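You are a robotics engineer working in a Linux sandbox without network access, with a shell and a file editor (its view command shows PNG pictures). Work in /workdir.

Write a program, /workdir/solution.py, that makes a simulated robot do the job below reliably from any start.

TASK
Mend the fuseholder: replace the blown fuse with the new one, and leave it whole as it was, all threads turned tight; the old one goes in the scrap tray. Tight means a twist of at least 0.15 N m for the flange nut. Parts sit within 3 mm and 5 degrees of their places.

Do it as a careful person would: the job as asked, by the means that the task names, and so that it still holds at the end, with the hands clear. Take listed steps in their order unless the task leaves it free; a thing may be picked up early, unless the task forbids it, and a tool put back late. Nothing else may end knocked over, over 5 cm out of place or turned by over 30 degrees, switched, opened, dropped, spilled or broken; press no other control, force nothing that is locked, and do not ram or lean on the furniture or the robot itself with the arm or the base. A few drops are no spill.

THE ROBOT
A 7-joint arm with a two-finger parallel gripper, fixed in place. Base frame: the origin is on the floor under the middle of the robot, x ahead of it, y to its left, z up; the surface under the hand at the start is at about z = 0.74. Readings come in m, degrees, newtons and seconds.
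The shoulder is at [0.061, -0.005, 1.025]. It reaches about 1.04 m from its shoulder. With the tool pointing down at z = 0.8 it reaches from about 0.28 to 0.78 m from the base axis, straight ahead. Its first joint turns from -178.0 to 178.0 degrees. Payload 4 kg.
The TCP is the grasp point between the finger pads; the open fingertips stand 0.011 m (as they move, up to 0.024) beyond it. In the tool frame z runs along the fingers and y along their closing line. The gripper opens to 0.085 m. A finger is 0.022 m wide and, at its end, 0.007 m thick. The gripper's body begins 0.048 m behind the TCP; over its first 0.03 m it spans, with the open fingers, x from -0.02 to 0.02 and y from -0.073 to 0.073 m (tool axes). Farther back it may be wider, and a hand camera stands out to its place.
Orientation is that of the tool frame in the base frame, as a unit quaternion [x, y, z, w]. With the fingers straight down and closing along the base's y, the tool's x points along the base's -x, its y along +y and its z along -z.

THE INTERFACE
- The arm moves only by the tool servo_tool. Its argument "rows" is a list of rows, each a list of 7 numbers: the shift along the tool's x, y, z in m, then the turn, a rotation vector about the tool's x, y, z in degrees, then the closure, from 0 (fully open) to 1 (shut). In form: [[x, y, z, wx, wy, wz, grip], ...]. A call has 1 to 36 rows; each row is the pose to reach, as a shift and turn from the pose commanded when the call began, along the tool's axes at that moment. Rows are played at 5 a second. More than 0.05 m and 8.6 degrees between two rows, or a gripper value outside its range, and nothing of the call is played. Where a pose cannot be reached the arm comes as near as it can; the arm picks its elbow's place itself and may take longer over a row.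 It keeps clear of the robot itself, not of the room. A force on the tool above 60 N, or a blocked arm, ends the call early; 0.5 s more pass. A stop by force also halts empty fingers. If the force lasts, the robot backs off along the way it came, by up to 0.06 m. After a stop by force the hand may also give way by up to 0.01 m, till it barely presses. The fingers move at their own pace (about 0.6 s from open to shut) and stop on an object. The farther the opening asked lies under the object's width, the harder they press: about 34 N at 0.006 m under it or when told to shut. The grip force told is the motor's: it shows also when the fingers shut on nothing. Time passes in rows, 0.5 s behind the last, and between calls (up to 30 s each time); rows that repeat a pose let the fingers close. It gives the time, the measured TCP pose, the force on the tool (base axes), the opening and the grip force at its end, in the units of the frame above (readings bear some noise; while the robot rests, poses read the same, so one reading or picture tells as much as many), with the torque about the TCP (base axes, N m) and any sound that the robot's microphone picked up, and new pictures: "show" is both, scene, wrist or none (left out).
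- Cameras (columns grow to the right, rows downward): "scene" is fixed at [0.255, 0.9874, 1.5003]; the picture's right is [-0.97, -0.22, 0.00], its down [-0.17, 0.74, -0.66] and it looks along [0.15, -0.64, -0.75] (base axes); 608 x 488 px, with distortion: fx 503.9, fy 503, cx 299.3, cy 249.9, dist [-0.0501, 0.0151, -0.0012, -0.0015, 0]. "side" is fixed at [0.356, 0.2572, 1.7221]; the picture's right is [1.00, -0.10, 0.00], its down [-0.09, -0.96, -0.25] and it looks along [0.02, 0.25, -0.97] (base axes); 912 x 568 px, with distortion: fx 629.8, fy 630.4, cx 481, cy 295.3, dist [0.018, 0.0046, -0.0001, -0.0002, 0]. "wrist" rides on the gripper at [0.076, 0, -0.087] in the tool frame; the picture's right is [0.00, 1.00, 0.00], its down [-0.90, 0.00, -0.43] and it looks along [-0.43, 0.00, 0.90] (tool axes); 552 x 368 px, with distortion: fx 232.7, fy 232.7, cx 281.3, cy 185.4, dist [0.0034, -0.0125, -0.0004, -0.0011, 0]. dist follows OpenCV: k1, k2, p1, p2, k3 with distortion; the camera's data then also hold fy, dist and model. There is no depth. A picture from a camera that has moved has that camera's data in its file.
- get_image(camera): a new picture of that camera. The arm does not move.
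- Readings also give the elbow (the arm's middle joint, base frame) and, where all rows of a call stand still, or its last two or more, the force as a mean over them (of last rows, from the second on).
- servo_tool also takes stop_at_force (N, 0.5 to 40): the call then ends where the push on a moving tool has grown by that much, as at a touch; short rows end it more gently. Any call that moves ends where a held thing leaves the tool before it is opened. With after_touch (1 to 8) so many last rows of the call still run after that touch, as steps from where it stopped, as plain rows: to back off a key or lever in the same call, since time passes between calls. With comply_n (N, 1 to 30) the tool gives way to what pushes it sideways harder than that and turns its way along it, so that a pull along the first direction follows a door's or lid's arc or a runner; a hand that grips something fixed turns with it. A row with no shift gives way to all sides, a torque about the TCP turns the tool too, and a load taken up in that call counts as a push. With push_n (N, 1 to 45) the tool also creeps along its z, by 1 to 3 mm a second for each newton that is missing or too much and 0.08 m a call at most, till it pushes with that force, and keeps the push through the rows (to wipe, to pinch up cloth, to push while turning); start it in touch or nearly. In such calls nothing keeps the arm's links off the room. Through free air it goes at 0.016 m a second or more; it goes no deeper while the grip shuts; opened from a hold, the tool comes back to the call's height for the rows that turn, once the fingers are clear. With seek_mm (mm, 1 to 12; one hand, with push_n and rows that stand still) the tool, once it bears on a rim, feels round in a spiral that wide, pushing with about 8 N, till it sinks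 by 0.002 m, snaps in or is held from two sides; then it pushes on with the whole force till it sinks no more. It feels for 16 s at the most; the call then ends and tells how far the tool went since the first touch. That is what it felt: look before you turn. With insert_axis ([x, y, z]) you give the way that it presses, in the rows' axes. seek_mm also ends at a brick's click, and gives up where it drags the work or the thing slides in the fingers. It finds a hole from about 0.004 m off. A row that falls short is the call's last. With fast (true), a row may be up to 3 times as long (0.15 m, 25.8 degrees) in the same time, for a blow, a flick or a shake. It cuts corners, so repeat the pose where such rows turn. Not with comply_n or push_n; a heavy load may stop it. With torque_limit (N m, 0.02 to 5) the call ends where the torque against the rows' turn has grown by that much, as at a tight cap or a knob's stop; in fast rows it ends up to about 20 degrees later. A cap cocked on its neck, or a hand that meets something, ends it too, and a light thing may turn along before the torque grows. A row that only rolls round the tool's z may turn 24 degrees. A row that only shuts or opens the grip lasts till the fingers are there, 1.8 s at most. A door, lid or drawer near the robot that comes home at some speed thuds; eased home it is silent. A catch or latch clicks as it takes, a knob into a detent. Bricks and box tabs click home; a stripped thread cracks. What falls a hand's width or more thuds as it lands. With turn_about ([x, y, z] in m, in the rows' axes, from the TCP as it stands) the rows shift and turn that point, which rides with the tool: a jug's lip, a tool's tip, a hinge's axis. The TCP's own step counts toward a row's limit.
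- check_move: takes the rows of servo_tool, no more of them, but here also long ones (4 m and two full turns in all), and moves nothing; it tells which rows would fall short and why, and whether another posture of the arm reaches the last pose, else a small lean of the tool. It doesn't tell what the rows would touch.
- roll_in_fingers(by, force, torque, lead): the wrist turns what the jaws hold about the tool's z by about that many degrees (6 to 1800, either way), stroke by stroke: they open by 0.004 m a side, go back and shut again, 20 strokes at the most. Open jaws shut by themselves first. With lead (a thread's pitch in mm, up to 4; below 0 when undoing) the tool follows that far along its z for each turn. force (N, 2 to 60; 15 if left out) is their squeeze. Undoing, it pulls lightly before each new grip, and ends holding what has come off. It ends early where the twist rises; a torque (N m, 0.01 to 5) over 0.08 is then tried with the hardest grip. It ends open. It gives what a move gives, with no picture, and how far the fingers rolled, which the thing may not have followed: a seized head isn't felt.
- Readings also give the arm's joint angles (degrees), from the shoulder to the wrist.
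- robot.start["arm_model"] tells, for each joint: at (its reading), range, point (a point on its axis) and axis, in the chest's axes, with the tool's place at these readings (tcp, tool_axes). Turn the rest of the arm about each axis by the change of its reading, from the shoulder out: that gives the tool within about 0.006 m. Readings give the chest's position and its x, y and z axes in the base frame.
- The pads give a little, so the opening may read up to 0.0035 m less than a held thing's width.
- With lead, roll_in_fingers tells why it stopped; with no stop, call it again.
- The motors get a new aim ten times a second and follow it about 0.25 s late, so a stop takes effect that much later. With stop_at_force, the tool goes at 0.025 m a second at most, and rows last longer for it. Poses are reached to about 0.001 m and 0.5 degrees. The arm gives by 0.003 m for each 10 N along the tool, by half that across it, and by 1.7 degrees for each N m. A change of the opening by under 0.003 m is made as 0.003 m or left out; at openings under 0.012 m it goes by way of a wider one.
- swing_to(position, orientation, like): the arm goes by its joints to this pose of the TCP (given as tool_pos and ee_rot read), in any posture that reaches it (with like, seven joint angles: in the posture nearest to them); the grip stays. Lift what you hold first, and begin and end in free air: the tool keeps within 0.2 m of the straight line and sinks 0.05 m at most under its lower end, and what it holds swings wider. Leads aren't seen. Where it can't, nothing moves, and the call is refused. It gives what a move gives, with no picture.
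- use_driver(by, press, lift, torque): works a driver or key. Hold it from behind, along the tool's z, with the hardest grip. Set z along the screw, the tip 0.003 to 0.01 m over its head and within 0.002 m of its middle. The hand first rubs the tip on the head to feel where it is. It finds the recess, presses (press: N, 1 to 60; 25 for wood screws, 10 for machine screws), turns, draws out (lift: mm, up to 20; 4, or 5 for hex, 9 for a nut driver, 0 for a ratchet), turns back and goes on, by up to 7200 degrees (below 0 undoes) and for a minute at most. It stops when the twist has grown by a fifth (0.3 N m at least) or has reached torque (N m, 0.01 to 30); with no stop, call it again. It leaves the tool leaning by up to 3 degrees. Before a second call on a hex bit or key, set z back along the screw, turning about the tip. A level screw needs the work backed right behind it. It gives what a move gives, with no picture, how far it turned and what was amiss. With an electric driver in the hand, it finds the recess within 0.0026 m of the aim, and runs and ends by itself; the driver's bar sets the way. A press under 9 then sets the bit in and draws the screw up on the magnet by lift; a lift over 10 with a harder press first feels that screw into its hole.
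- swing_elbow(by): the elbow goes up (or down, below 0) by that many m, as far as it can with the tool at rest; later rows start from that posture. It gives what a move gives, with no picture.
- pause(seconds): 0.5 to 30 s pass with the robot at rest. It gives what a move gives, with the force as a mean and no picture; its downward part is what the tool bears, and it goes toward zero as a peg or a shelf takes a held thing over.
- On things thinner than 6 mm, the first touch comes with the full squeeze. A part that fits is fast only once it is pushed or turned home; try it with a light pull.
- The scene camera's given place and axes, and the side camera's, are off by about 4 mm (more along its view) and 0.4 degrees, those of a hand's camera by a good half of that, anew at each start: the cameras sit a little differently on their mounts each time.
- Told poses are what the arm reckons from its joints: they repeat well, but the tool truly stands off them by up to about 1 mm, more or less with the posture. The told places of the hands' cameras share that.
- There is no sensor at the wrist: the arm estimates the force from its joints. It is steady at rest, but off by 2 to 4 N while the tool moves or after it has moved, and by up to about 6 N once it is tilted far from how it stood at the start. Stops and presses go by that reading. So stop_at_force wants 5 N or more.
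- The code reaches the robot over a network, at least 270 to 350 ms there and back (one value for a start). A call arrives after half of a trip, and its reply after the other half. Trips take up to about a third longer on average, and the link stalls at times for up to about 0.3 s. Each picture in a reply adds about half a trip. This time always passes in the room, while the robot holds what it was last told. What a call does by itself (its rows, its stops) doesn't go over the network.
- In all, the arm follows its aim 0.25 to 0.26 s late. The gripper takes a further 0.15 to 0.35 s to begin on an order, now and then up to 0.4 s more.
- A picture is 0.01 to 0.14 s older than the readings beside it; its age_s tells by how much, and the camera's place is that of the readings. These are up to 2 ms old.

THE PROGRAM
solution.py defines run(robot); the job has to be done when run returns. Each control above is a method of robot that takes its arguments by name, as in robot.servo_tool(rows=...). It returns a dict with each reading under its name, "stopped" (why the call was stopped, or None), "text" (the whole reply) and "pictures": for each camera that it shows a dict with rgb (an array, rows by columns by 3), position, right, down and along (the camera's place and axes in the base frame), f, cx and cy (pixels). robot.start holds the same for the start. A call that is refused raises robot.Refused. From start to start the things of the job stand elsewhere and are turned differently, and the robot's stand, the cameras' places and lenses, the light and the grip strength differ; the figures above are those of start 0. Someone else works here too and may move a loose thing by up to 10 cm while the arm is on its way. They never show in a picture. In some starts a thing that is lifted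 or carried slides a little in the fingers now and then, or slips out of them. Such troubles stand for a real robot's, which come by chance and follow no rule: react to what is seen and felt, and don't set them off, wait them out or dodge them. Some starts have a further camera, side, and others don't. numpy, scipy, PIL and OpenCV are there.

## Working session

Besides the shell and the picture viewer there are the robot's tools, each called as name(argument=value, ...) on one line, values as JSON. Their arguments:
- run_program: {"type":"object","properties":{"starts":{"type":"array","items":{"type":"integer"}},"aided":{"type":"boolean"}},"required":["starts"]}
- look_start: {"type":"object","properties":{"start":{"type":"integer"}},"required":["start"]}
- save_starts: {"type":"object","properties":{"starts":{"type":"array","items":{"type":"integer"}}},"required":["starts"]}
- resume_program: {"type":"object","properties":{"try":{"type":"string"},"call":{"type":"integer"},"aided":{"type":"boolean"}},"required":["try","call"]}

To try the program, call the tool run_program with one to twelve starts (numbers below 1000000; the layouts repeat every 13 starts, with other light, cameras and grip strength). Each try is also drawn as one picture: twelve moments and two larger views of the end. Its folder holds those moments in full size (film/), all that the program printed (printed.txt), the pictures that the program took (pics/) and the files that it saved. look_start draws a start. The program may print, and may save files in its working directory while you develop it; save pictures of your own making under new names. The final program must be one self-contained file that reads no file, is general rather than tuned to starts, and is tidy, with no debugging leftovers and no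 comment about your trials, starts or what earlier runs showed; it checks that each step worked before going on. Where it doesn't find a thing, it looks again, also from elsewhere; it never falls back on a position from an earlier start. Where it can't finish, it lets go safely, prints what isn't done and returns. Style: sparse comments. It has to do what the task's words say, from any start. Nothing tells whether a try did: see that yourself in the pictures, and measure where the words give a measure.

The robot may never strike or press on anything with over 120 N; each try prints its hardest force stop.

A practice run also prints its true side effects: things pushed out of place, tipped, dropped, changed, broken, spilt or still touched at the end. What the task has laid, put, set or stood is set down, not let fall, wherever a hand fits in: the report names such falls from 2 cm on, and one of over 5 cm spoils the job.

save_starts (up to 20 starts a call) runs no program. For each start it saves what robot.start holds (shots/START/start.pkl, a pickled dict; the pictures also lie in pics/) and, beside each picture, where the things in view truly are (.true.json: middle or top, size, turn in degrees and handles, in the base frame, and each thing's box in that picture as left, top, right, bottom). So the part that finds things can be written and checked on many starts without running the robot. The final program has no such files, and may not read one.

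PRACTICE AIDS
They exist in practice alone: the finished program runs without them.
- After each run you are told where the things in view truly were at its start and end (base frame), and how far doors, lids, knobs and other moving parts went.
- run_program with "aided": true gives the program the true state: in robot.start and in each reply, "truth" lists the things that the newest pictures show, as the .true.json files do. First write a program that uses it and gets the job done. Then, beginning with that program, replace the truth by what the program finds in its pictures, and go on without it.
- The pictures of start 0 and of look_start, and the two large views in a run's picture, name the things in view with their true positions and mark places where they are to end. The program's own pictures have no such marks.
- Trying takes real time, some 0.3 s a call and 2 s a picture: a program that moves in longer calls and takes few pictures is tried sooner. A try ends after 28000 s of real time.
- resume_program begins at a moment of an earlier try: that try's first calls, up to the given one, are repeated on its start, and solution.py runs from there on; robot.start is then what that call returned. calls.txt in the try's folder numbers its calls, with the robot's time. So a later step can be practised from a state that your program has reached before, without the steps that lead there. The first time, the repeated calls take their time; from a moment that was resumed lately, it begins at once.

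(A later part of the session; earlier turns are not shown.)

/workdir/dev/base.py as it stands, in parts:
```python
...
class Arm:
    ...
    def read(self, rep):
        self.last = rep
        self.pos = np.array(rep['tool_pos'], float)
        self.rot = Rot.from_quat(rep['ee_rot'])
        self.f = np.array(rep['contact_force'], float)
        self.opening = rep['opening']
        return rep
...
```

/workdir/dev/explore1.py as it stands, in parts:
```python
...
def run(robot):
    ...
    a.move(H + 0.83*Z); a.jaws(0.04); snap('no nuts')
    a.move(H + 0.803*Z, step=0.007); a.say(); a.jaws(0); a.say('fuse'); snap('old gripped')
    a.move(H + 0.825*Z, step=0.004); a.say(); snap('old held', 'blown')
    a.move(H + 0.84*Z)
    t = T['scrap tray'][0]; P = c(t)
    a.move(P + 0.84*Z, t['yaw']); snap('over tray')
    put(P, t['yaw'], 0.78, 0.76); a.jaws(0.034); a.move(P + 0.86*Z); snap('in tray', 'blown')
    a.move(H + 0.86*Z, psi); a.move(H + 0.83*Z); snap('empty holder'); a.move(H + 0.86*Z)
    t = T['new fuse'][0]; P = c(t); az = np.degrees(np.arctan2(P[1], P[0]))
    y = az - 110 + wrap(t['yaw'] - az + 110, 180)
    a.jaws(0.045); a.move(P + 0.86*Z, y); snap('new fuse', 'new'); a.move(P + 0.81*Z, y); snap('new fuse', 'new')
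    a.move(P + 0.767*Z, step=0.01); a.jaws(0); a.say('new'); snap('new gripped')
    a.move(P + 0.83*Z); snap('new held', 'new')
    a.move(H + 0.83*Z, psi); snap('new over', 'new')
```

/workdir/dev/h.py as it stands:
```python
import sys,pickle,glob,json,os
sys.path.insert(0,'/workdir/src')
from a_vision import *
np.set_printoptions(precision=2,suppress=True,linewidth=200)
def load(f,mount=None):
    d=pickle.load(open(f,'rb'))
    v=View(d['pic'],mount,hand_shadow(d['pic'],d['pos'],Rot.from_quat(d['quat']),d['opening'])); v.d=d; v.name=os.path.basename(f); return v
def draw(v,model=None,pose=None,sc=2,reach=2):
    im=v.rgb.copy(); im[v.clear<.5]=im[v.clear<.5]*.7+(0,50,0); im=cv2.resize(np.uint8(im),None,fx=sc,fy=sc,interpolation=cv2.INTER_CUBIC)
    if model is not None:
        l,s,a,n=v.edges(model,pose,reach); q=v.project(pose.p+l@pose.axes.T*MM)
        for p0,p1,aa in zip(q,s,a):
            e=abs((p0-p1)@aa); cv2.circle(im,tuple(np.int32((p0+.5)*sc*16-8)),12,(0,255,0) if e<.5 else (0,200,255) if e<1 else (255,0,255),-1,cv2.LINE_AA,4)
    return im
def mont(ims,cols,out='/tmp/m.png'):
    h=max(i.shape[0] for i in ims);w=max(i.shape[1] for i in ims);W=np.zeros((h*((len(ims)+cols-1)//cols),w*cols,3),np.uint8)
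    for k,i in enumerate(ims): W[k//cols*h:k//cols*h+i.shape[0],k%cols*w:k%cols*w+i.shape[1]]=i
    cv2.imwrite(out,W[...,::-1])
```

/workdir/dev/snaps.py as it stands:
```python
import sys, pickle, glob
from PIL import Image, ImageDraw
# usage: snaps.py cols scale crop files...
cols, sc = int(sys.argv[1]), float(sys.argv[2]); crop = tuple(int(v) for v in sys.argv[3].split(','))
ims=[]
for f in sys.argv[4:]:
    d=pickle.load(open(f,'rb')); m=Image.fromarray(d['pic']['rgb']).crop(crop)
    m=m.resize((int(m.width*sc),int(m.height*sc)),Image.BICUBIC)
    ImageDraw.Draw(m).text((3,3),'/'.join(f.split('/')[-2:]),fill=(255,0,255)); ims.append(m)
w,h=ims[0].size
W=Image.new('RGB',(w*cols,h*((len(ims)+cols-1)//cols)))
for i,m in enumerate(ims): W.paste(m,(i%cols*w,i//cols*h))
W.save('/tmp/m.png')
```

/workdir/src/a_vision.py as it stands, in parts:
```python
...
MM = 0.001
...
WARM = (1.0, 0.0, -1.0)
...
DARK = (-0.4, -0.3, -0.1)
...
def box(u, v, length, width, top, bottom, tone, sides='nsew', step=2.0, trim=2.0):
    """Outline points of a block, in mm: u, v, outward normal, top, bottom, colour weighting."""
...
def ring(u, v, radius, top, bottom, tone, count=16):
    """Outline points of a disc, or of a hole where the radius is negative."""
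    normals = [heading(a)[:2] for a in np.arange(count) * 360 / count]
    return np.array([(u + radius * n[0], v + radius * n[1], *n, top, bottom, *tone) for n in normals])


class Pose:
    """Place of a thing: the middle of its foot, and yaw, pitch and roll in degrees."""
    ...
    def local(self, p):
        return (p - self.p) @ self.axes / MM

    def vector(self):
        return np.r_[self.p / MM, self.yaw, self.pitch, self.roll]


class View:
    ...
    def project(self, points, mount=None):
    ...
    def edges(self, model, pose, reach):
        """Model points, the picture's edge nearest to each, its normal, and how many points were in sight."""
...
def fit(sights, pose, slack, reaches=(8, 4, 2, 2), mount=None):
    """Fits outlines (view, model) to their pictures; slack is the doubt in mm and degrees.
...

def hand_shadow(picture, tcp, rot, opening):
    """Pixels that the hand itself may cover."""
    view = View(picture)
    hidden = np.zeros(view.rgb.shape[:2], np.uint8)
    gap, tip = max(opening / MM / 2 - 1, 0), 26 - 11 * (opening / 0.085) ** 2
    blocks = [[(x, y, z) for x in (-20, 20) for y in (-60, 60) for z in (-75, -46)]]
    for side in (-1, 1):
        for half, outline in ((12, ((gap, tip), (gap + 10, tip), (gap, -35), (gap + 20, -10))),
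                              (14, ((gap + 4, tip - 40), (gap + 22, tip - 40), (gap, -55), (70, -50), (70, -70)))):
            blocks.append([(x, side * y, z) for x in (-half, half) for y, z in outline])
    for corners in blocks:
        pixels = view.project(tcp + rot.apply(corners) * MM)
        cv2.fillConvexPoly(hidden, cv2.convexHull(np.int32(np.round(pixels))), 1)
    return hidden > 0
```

View /tmp/m.png

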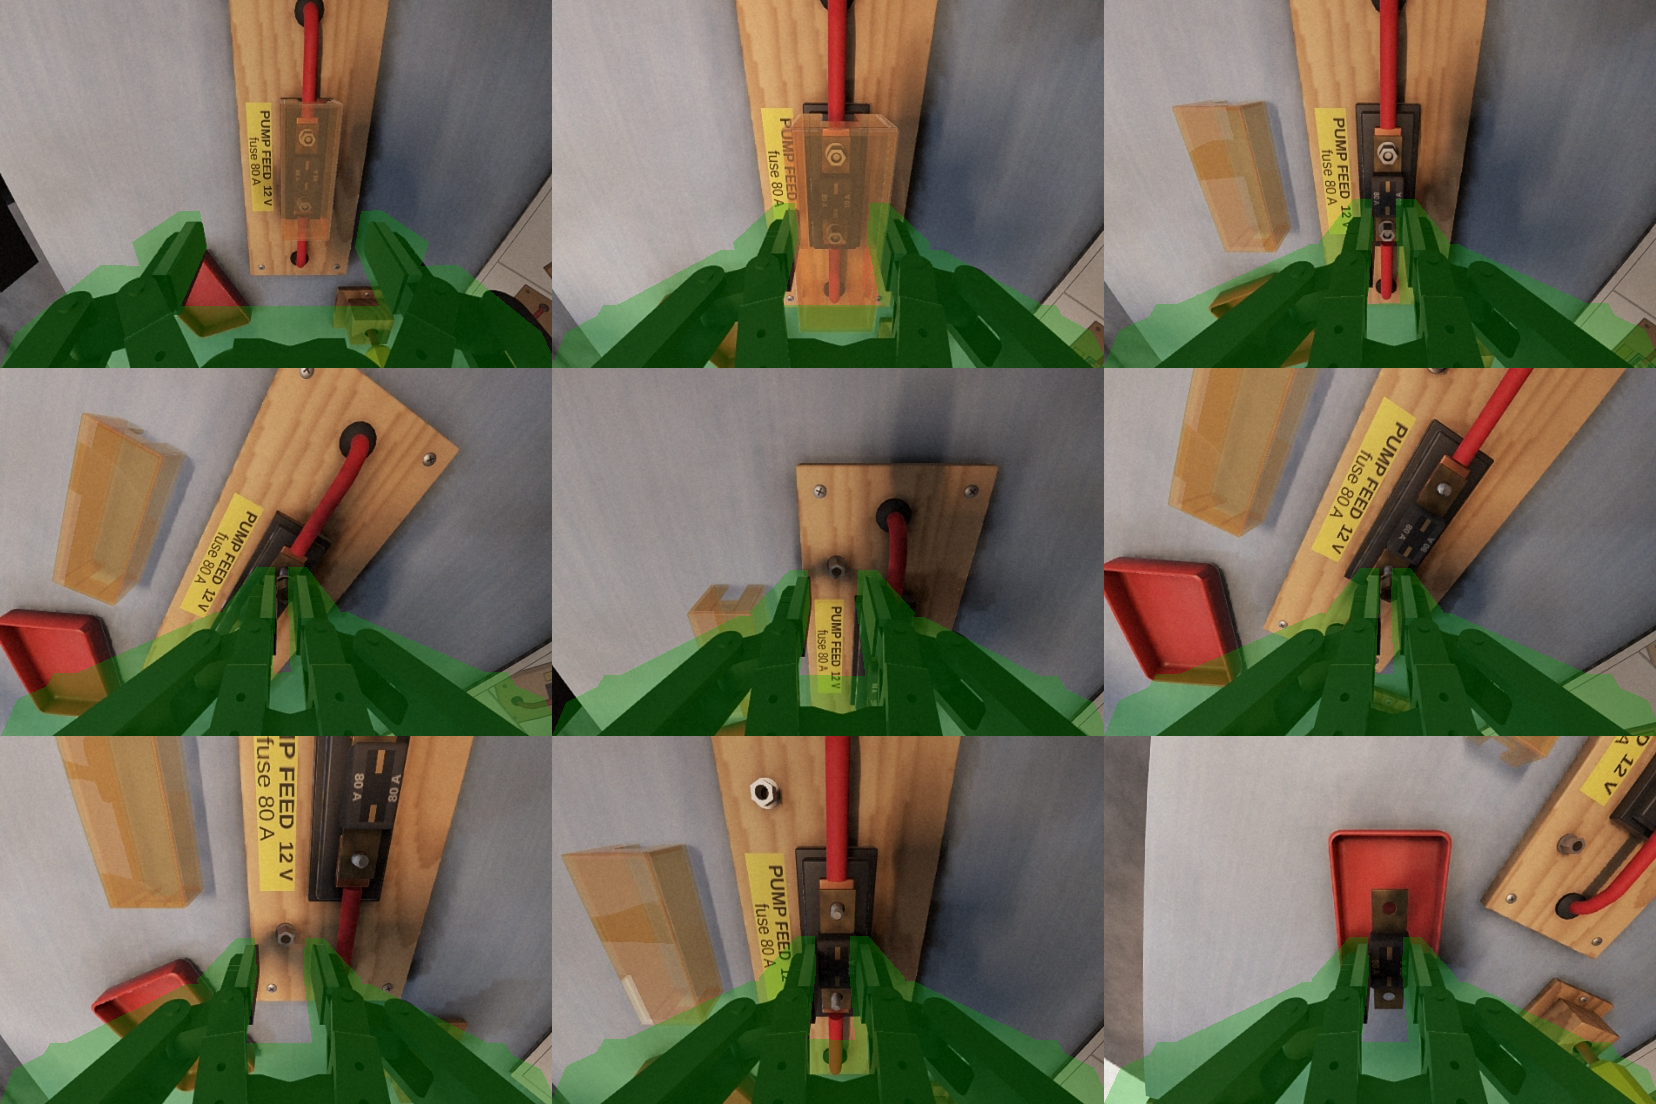

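```bash
cd /workdir && cat > /tmp/t.py <<'E'
sys_=__import__('sys');sys_.path.insert(0,'/workdir/dev')
from h import *
MO={0:[-1.26,0.27,0.24,-0.19,0.09,-0.21],5:[2.46,-0.95,1.76,-0.24,-0.19,-0.03],12:[-1.44,-0.61,-2.31,-0.11,-0.4,-0.09]}
LIGHT=tuple(-x for x in DARK)
parts=dict(side=np.vstack([box(s*28,0,26,18,4,2.5,WARM,'ns') for s in (-1,1)]),end=box(0,0,82,18,4,2.5,WARM,'ew',step=1),hole=np.vstack([ring(s*31,0,-4,4,2.5,WARM) for s in (-1,1)]),
  wside=box(0,0,24,11,14,14,DARK,'ns'),wend=np.vstack([box(0,s*3.7,24,3.6,14,14,DARK,'ew',step=.7,trim=1) for s in (-1,1)]))
FUSE=np.vstack(list(parts.values()))
ims=[]
for st in MO:
    m=np.array(MO[st]); vs=[load(f,m) for f in sorted(glob.glob(f'runs/016_start{st}/s*.pkl'))]
    t=[t for t in vs[22].d['truth'] if t['name']=='new fuse'][0]
    print(st,t['centre'],t['yaw'])
    pose=Pose([*t['centre'][:2],.74],t['yaw'])
    for i in (23,24,25,26,27):
        v=vs[i-1]
        if i>=25:
            R=Rot.from_quat(v.d['quat']); pose=Pose(v.d['pos']-.027*Z,v.d['yaw'])
        p,q=fit([(v,FUSE)],pose,(10,10,.01 if i<26 else 3,5,.01 if i<26 else 2,.01),(6,4,2,2))
        o=''
        for k,M in parts.items():
            l,s,a,c=v.edges(M,p,2); q0=v.project(p.p+l@p.axes.T*MM); o+=' %s %d/%d %.2f'%(k,len(l),c,np.median(np.sum((s-q0)*a,1)) if len(l) else 0)
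        print('  ',i,p.vector()-pose.vector(),'%.2f'%q,o)
        ims.append(draw(v,FUSE,p,3)[90*3:300*3,220*3:345*3])
mont(ims,5)
E
python /tmp/t.py
```

```text
0 [0.316, 0.624, 0.747] -154.0
   23 [ 1.03 -0.85 -0.   -0.49 -0.    0.  ] 0.94  side 45/48 0.39 end 30/30 -0.08 hole 32/32 0.45 wside 22/22 -0.31 wend 12/12 0.69
   24 [ 1.43 -0.71 -0.   -0.48 -0.    0.  ] 0.90  side 43/48 0.47 end 30/30 -0.23 hole 32/32 0.63 wside 22/22 -0.27 wend 12/12 1.12
   25 [ 2.24 -0.12 -0.    0.5   0.    0.  ] 0.82  side 31/35 0.59 end 30/30 -0.27 hole 32/32 0.37 wside 11/11 -0.35 wend 12/12 1.58
   26 [ 2.34 -0.16  2.1   0.23  2.04  0.  ] 0.91  side 32/35 0.21 end 30/30 0.01 hole 32/32 0.50 wside 12/12 -0.40 wend 6/12 0.14
   27 [ 1.13 -2.23  2.09 -0.03  1.66  0.  ] 0.50  side 22/34 0.28 end 15/30 -0.05 hole 16/32 0.72 wside 15/15 -0.34 wend 6/12 -0.14
5 [0.55, 0.341, 0.747] 136.0
   23 [ 0.76 -1.68 -0.    0.08 -0.    0.  ] 0.91  side 48/48 0.41 end 30/30 -0.14 hole 32/32 0.64 wside 22/22 -0.37 wend 12/12 0.93
   24 [ 1.02 -1.52 -0.    0.15 -0.    0.  ] 0.88  side 44/48 0.47 end 30/30 -0.33 hole 32/32 0.64 wside 22/22 -0.20 wend 12/12 1.07
   25 [ 1.   -1.29 -0.   -0.18  0.   -0.  ] 0.83  side 33/36 0.52 end 30/30 -0.52 hole 32/32 0.58 wside 11/11 -0.38 wend 12/12 1.43
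   26 [ 0.3  -0.53  1.95 -0.06  2.15 -0.  ] 0.92  side 33/36 0.25 end 30/30 0.02 hole 32/32 0.42 wside 11/11 -0.46 wend 6/12 0.04
   27 [ 0.71 -0.65  2.04  0.33  1.83 -0.  ] 0.58  side 24/36 0.29 end 17/30 0.04 hole 16/32 0.68 wside 11/11 -0.01 wend 6/12 -0.02
12 [0.46, 0.289, 0.747] -93.0
   23 [-1.12  0.01 -0.   -0.33  0.   -0.  ] 0.94  side 47/48 0.38 end 30/30 -0.27 hole 32/32 0.54 wside 22/22 -0.36 wend 12/12 0.84
   24 [-1.09 -0.4  -0.   -0.38  0.   -0.  ] 0.92  side 44/48 0.45 end 30/30 -0.22 hole 32/32 0.64 wside 22/22 -0.21 wend 12/12 1.18
   25 [-1.36 -0.84 -0.   -0.    0.    0.  ] 0.82  side 31/36 0.61 end 30/30 -0.14 hole 32/32 0.43 wside 11/11 -0.24 wend 6/12 0.98
   26 [-1.59  0.04  1.19 -0.14  1.69  0.  ] 0.92  side 33/36 0.33 end 29/29 -0.03 hole 32/32 0.32 wside 11/11 -0.46 wend 6/10 0.01
   27 [0.13 0.42 1.47 3.   1.58 0.  ] 0.49  side 33/38 0.55 end 19/30 -0.03 hole 15/32 0.34 wside 0/14 0.00 wend 4/12 -0.07
```

View /tmp/m.png

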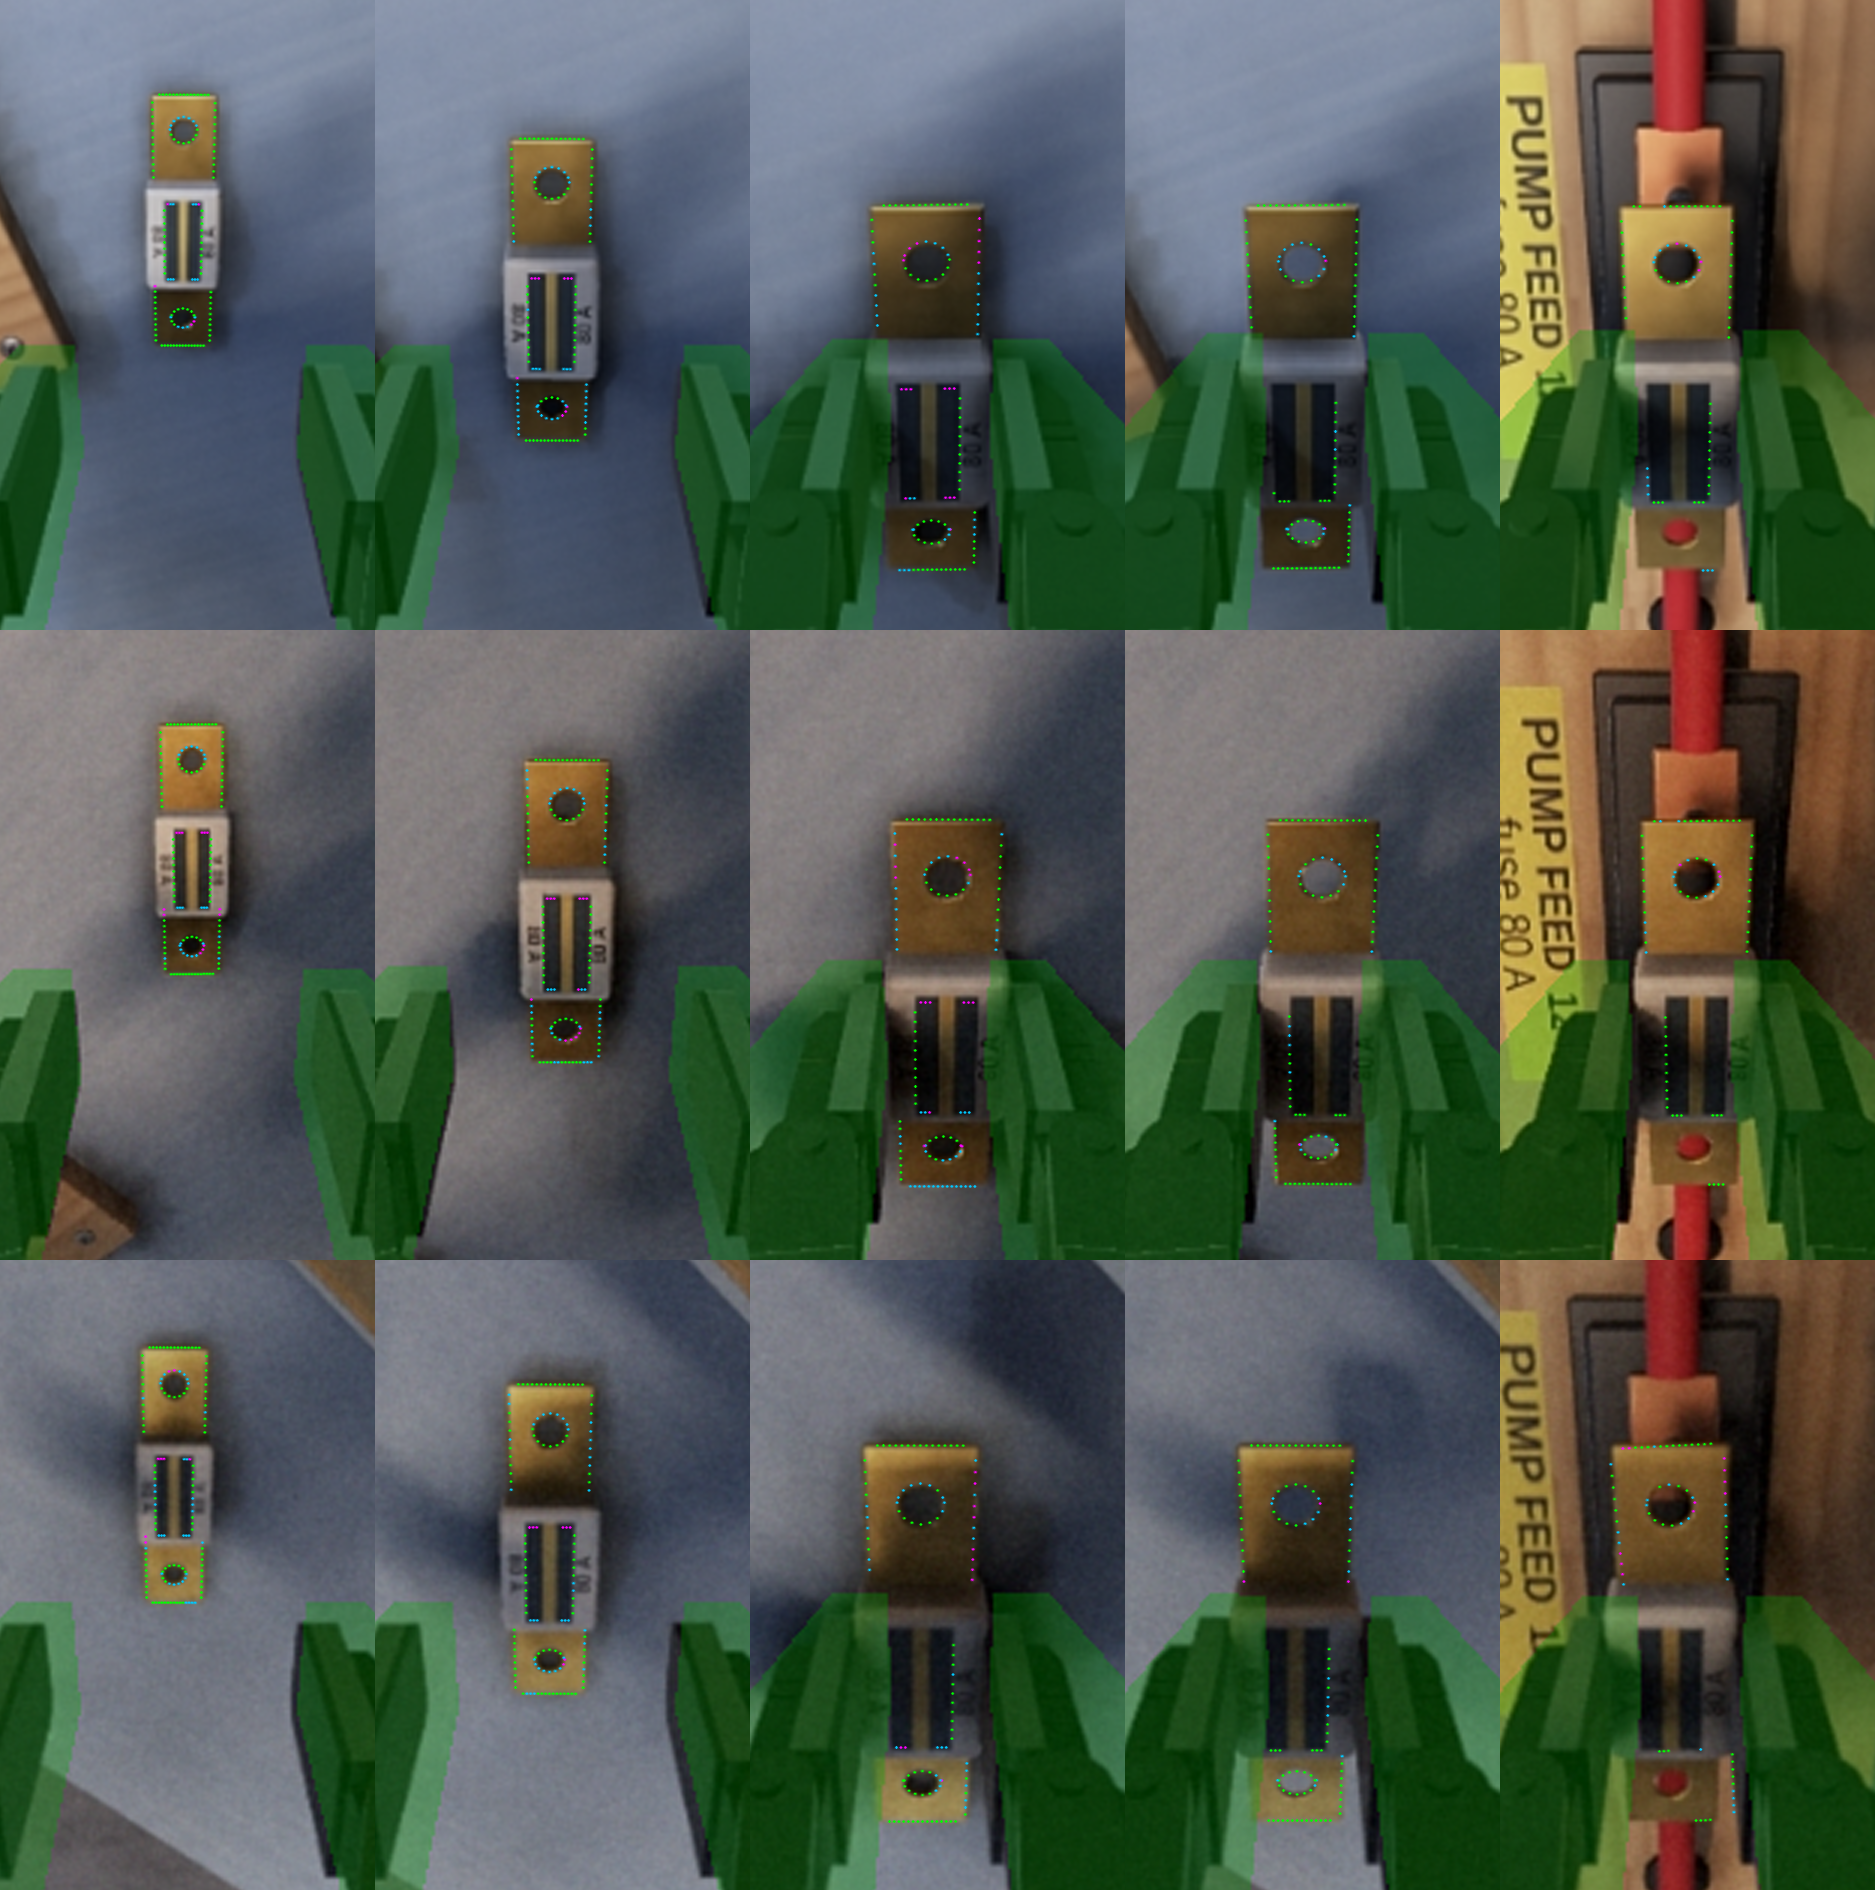

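```bash
cd /workdir && python - <<'E'
s=open('src/a_vision.py').read()
s=s.replace("def hand_shadow(picture, tcp, rot, opening):","def hand_shadow(picture, mount, tcp, rot, opening):").replace("    view = View(picture)\n","    view = View(picture, mount)\n").replace("opening / MM / 2 - 1, 0)","opening / MM / 2 - 0.5, 0)")
open('src/a_vision.py','w').write(s)
s=open('dev/h.py').read()
s=s.replace("hand_shadow(d['pic'],d['pos']","hand_shadow(d['pic'],mount,d['pos']")
s+="MO={0:[-1.26,0.27,0.24,-0.19,0.09,-0.21],5:[2.46,-0.95,1.76,-0.24,-0.19,-0.03],12:[-1.44,-0.61,-2.31,-0.11,-0.4,-0.09]}\n"
open('dev/h.py','w').write(s)
E
cat > /tmp/t.py <<'E'
sys_=__import__('sys');sys_.path.insert(0,'/workdir/dev')
from h import *
D=dict(bw=18.6,bl=82,bt=4,bb=2.5,hr=3.6,hu=31,wl=25.4,ww=10.6,wz=14)
def mk(D): 
    globals().update(D)
    return dict(side=np.vstack([box(s*28,0,26,bw,bt,bb,WARM,'ns') for s in (-1,1)]),end=box(0,0,bl,bw,bt,bb,WARM,'ew',step=1.5),hole=np.vstack([ring(s*hu,0,-hr,bt,bb,WARM) for s in (-1,1)]),
  wside=box(0,0,wl,ww,wz,wz,DARK,'ns'),wend=np.vstack([box(0,s*3.5,wl,3.6,wz,wz,DARK,'ew',step=.5,trim=1) for s in (-1,1)]))
def run(D,show=False):
  parts=mk(D);FUSE=np.vstack(list(parts.values())); rr=[]
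  for st in MO:
    vs=VS[st]; t=[t for t in vs[22].d['truth'] if t['name']=='new fuse'][0]
    pose=Pose([*t['centre'][:2],.74],t['yaw'])
    for i in (23,24,25,26,27):
        v=vs[i-1]
        if i>=25: pose=Pose(v.d['pos']-.027*Z,v.d['yaw'])
        p,q=fit([(v,FUSE)],pose,(10,10,.01 if i<26 else 3,5,.01 if i<26 else 2,.01) if i<27 else (3,.7,3,.5,2,.01),(6,4,2,2))
        o=''
        for k,M in parts.items():
            l,s,a,c=v.edges(M,p,2); q0=v.project(p.p+l@p.axes.T*MM); o+=' %s %d/%d %5.2f'%(k,len(l),c,np.median(np.sum((s-q0)*a,1)) if len(l) else 0)
        print(st,i,pose.local(p.p),(p.vector()-pose.vector())[3:5],'%.2f'%q,o)
VS={st:[load(f,np.array(MO[st])) for f in sorted(glob.glob(f'runs/016_start{st}/s*.pkl'))] for st in MO}
run(D)
E
python /tmp/t.py;  python dev/snaps.py 4 2 160,60,400,368 runs/016_start{0,5,12}/s0{5,6,7}*.pkl runs/017_start5/s3{3,4,5}*.pkl
```

```text
0 23 [-0.51  1.22 -0.  ] [-0.55 -0.  ] 0.97  side 46/48  0.00 end 20/20 -0.10 hole 32/32  0.07 wside 22/22  0.07 wend 16/16  0.08
0 24 [-0.91  1.28 -0.  ] [-0.52 -0.  ] 0.96  side 43/48  0.07 end 20/20 -0.22 hole 32/32  0.15 wside 22/22  0.04 wend 16/16  0.32
0 25 [ 1.93 -1.09 -0.  ] [0.26 0.  ] 0.94  side 34/38  0.26 end 20/20 -0.27 hole 32/32 -0.17 wside 22/22  0.11 wend 16/16  0.53
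0 26 [ 3.17 -1.21  0.08] [0.17 0.41] 0.94  side 34/37  0.08 end 20/20 -0.04 hole 32/32 -0.17 wside 22/22  0.13 wend 16/16  0.61
0 27 [ 2.55 -0.64  1.05] [0.2 1.7] 0.58  side 22/40 -0.10 end 11/20 -0.20 hole 16/32  0.06 wside 22/22  0.07 wend 16/16  0.84
5 23 [-1.64  0.69 -0.  ] [ 0.11 -0.  ] 0.99  side 48/48  0.02 end 20/20 -0.16 hole 32/32  0.21 wside 22/22 -0.22 wend 16/16  0.17
5 24 [-1.77  0.4  -0.  ] [ 0.09 -0.  ] 0.96  side 44/48  0.06 end 20/20 -0.36 hole 32/32  0.09 wside 22/22  0.14 wend 16/16  0.16
5 25 [ 1.55 -0.2  -0.  ] [0.06 0.  ] 0.95  side 37/38  0.16 end 20/20 -0.51 hole 32/32 -0.09 wside 22/22  0.11 wend 16/16  0.37
5 26 [ 1.62 -0.08 -0.08] [0.08 0.49] 0.97  side 38/39  0.18 end 20/20 -0.07 hole 32/32 -0.26 wside 22/22  0.17 wend 16/16  0.38
5 27 [1.19 0.55 0.69] [-0.03  0.7 ] 0.59  side 24/41  0.05 end 10/20 -0.24 hole 16/32  0.01 wside 22/22  0.10 wend 16/16  0.51
12 23 [ 0.05 -1.1  -0.  ] [-0.32  0.  ] 0.99  side 47/48  0.04 end 20/20 -0.28 hole 32/32  0.17 wside 22/22 -0.28 wend 16/16  0.08
12 24 [ 0.37 -1.04 -0.  ] [-0.39  0.  ] 0.97  side 44/48  0.04 end 20/20 -0.21 hole 32/32  0.09 wside 22/22  0.08 wend 16/16  0.35
12 25 [ 0.83 -1.33 -0.  ] [-0.26  0.  ] 0.89  side 35/39  0.21 end 20/20 -0.15 hole 32/32 -0.31 wside 22/22  0.14 wend 16/16  0.53
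12 26 [ 1.04 -1.61 -0.77] [-0.18  0.1 ] 0.94  side 33/36  0.15 end 20/20 -0.11 hole 32/32 -0.52 wside 17/17  0.17 wend 16/16  0.65
12 27 [ 0.17 -1.27  0.33] [-0.13  0.67] 0.61  side 24/38  0.27 end 12/20 -0.13 hole 15/32 -0.38 wside 22/22  0.04 wend 16/16  0.37
```

View /tmp/m.png

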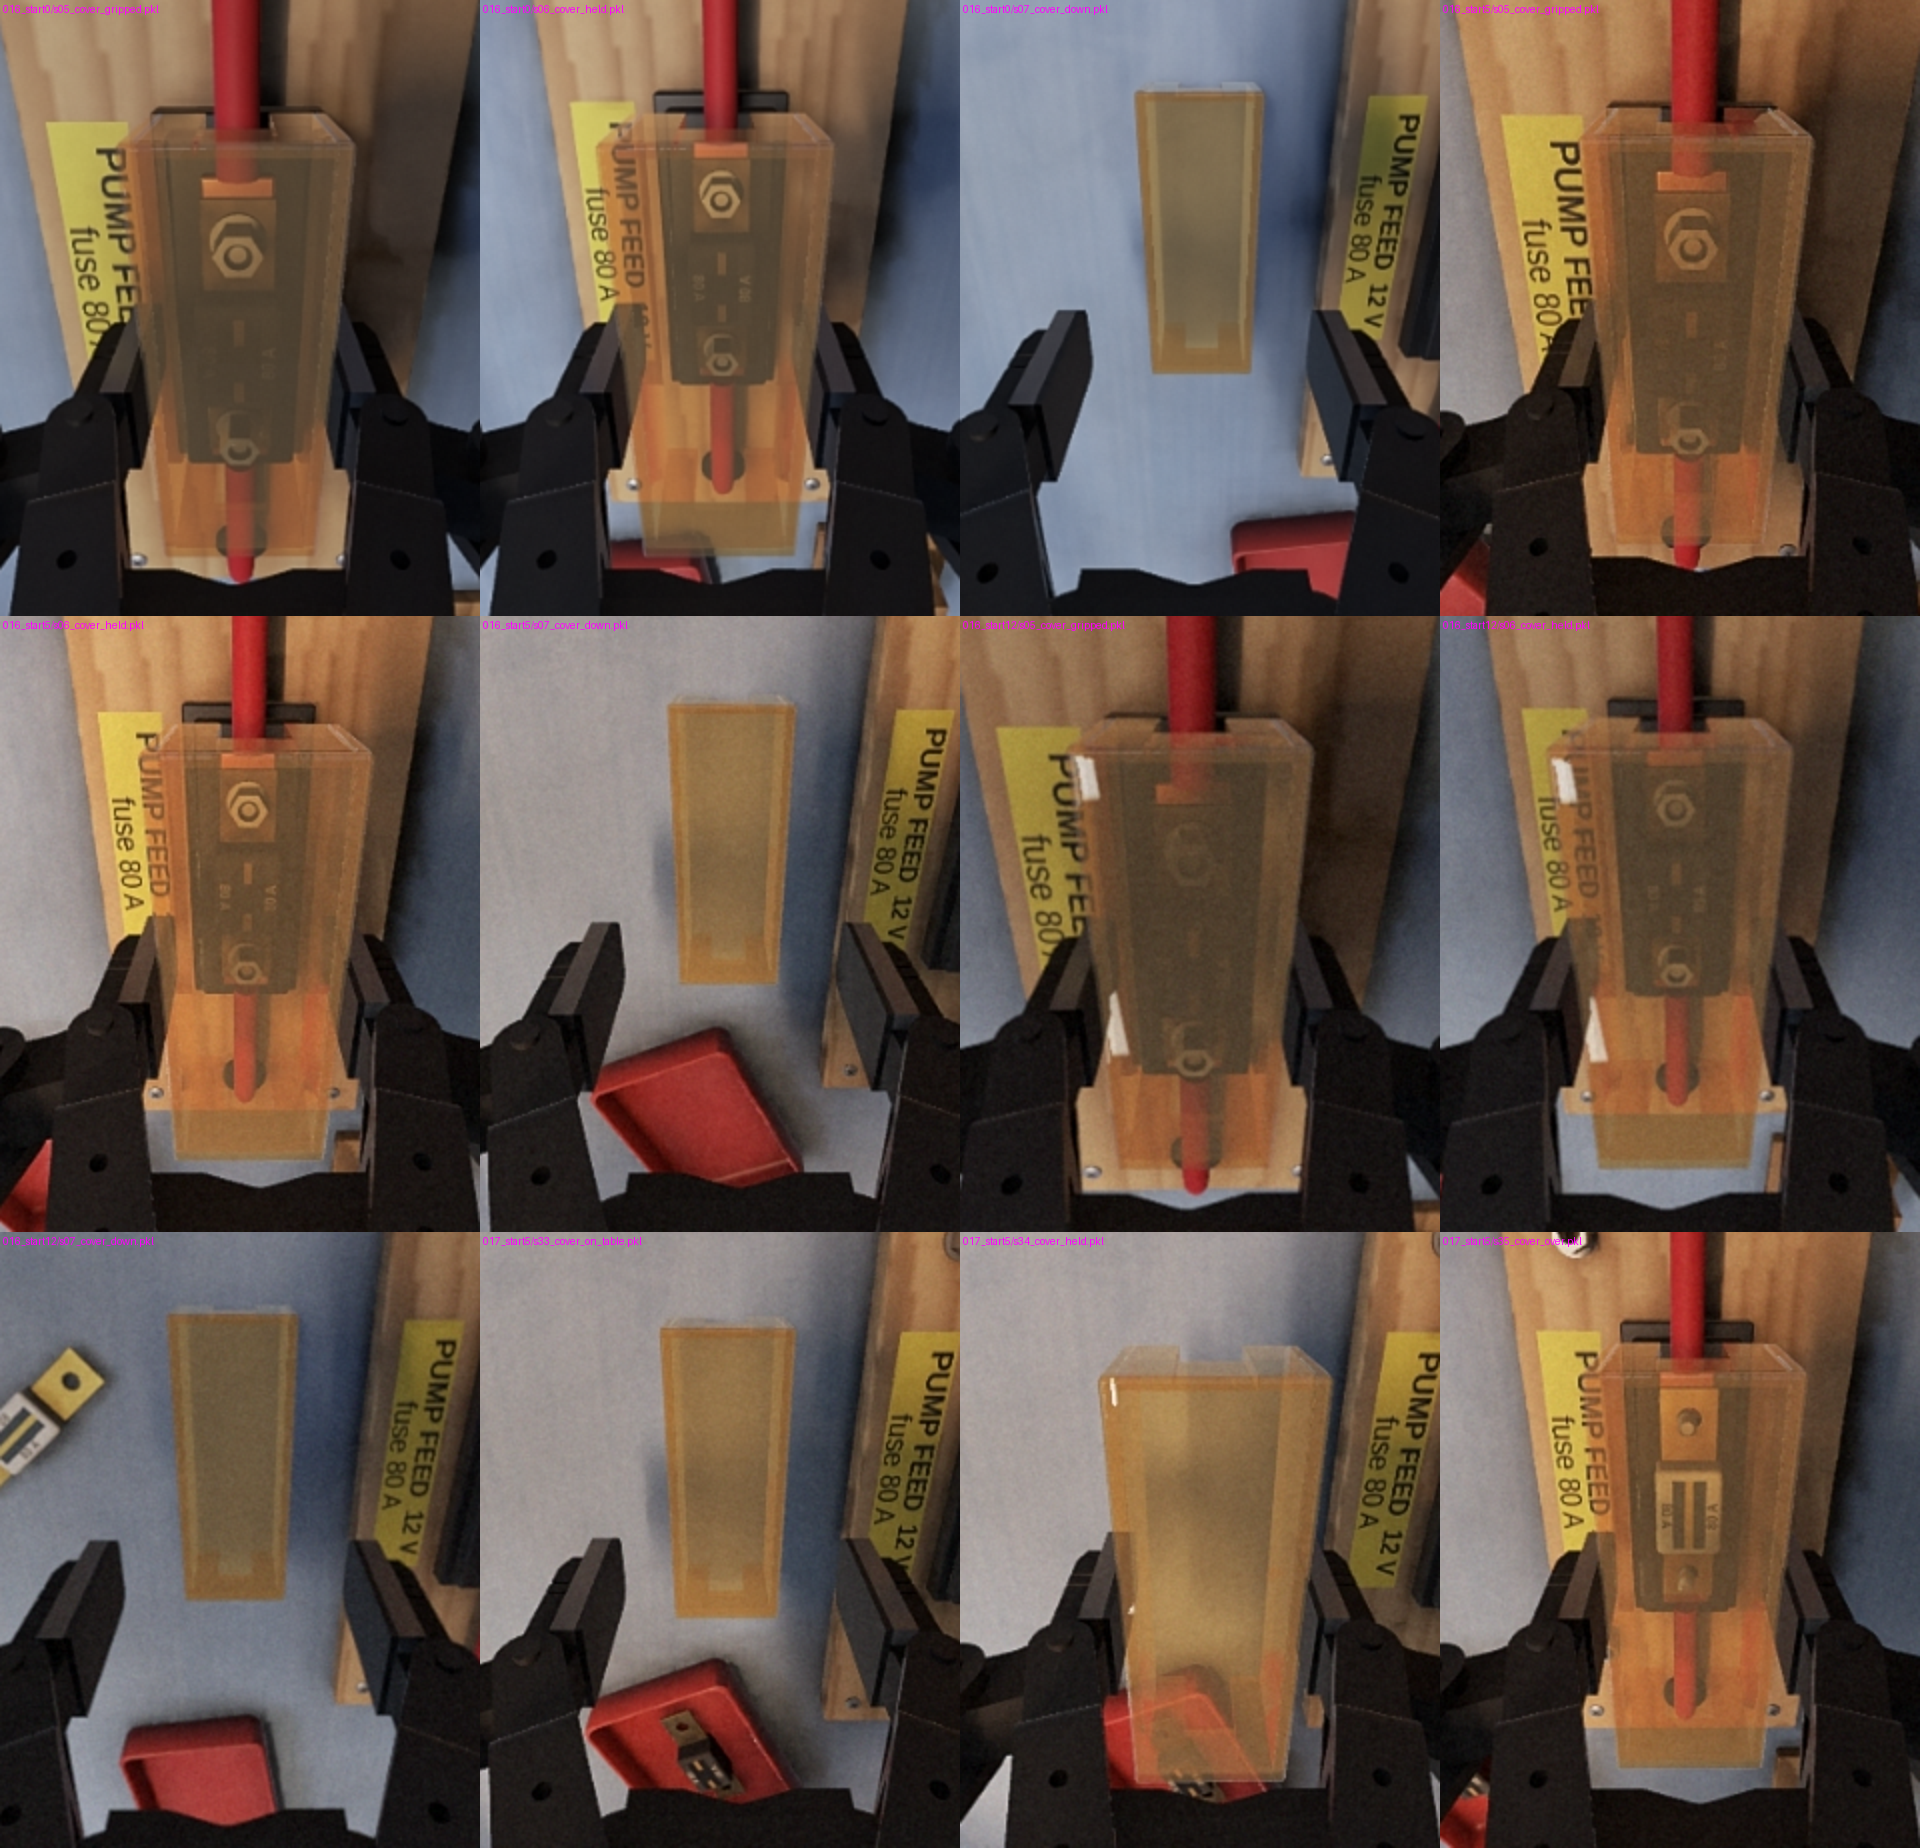

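```bash
cd /workdir && cat > /tmp/t.py <<'E'
sys_=__import__('sys');sys_.path.insert(0,'/workdir/dev')
from h import *
ims=[]
for st in MO:
    vs=[load(f,np.array(MO[st])) for f in sorted(glob.glob(f'runs/016_start{st}/s*.pkl'))]
    for i in (4,7,12,24,26):
        v=vs[i-1]; R=Rot.from_quat(v.d['quat']); sc=4
        im=cv2.resize(np.uint8(np.clip(v.rgb*1.6,0,255)),None,fx=sc,fy=sc,interpolation=cv2.INTER_CUBIC)
        g=v.d['opening']*500
        for y in (-g,0,g):
            q=v.project(v.d['pos']+R.apply([(11,y,24),(11,y,-14)])*MM); cv2.line(im,tuple(np.int32(q[0]*sc+1.5)),tuple(np.int32(q[1]*sc+1.5)),(0,255,0),1)
        w=int(g*2.2+18)
        ims.append(im[190*sc:300*sc,(281-w)*sc:(281+w)*sc])
        print(st,i,v.d['opening'],R.inv().apply(v.eye-v.d['pos'])*1000,(R.inv().apply(v.axes)).round(4).ravel())
rows=[np.hstack(ims[k*5:k*5+5][1:]) for k in range(3)]
mont(rows,1)
E
python /tmp/t.py
```

```text
0 4 0.0853 [ 74.92  -0.52 -86.62] [-0.    1.    0.   -0.9  -0.   -0.43 -0.43 -0.    0.9 ]
0 7 0.0605 [ 74.61  -0.42 -86.51] [ 0.    1.    0.   -0.9   0.   -0.43 -0.43 -0.    0.9 ]
0 12 0.03 [ 75.03  -0.34 -87.3 ] [ 0.    1.    0.   -0.9   0.   -0.43 -0.43 -0.    0.9 ]
0 24 0.0447 [ 75.67  -1.45 -86.88] [ 0.    1.   -0.   -0.9  -0.   -0.43 -0.43  0.    0.9 ]
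0 26 0.0221 [ 74.65  -1.17 -87.38] [ 0.    1.   -0.   -0.9  -0.   -0.43 -0.43  0.    0.9 ]
5 4 0.0851 [ 75.2    0.83 -86.9 ] [-0.    1.    0.   -0.9  -0.   -0.43 -0.43 -0.    0.9 ]
5 7 0.0605 [ 74.98   0.83 -86.81] [ 0.    1.    0.   -0.9   0.   -0.43 -0.43 -0.    0.9 ]
5 12 0.0301 [ 75.33   0.51 -86.72] [ 0.    1.    0.   -0.9   0.   -0.43 -0.43 -0.    0.9 ]
5 24 0.0448 [ 74.71  -0.19 -87.26] [-0.    1.    0.   -0.9  -0.   -0.43 -0.43 -0.    0.9 ]
5 26 0.0221 [ 75.     0.26 -87.27] [-0.    1.    0.   -0.9   0.   -0.43 -0.43 -0.    0.9 ]
12 4 0.0851 [ 76.14  -0.69 -86.44] [-0.    1.    0.   -0.9  -0.   -0.43 -0.43 -0.    0.9 ]
12 7 0.0605 [ 76.7   -0.61 -86.84] [ 0.    1.   -0.   -0.9   0.   -0.43 -0.43  0.    0.9 ]
12 12 0.0299 [ 76.72  -0.47 -86.9 ] [-0.    1.    0.   -0.9  -0.   -0.43 -0.43 -0.    0.9 ]
12 24 0.0449 [ 75.79  -1.8  -87.41] [ 0.    1.   -0.   -0.9   0.   -0.43 -0.43  0.    0.9 ]
12 26 0.0221 [ 75.4   -1.43 -86.71] [ 0.    1.    0.   -0.9   0.   -0.43 -0.43  0.    0.9 ]
```

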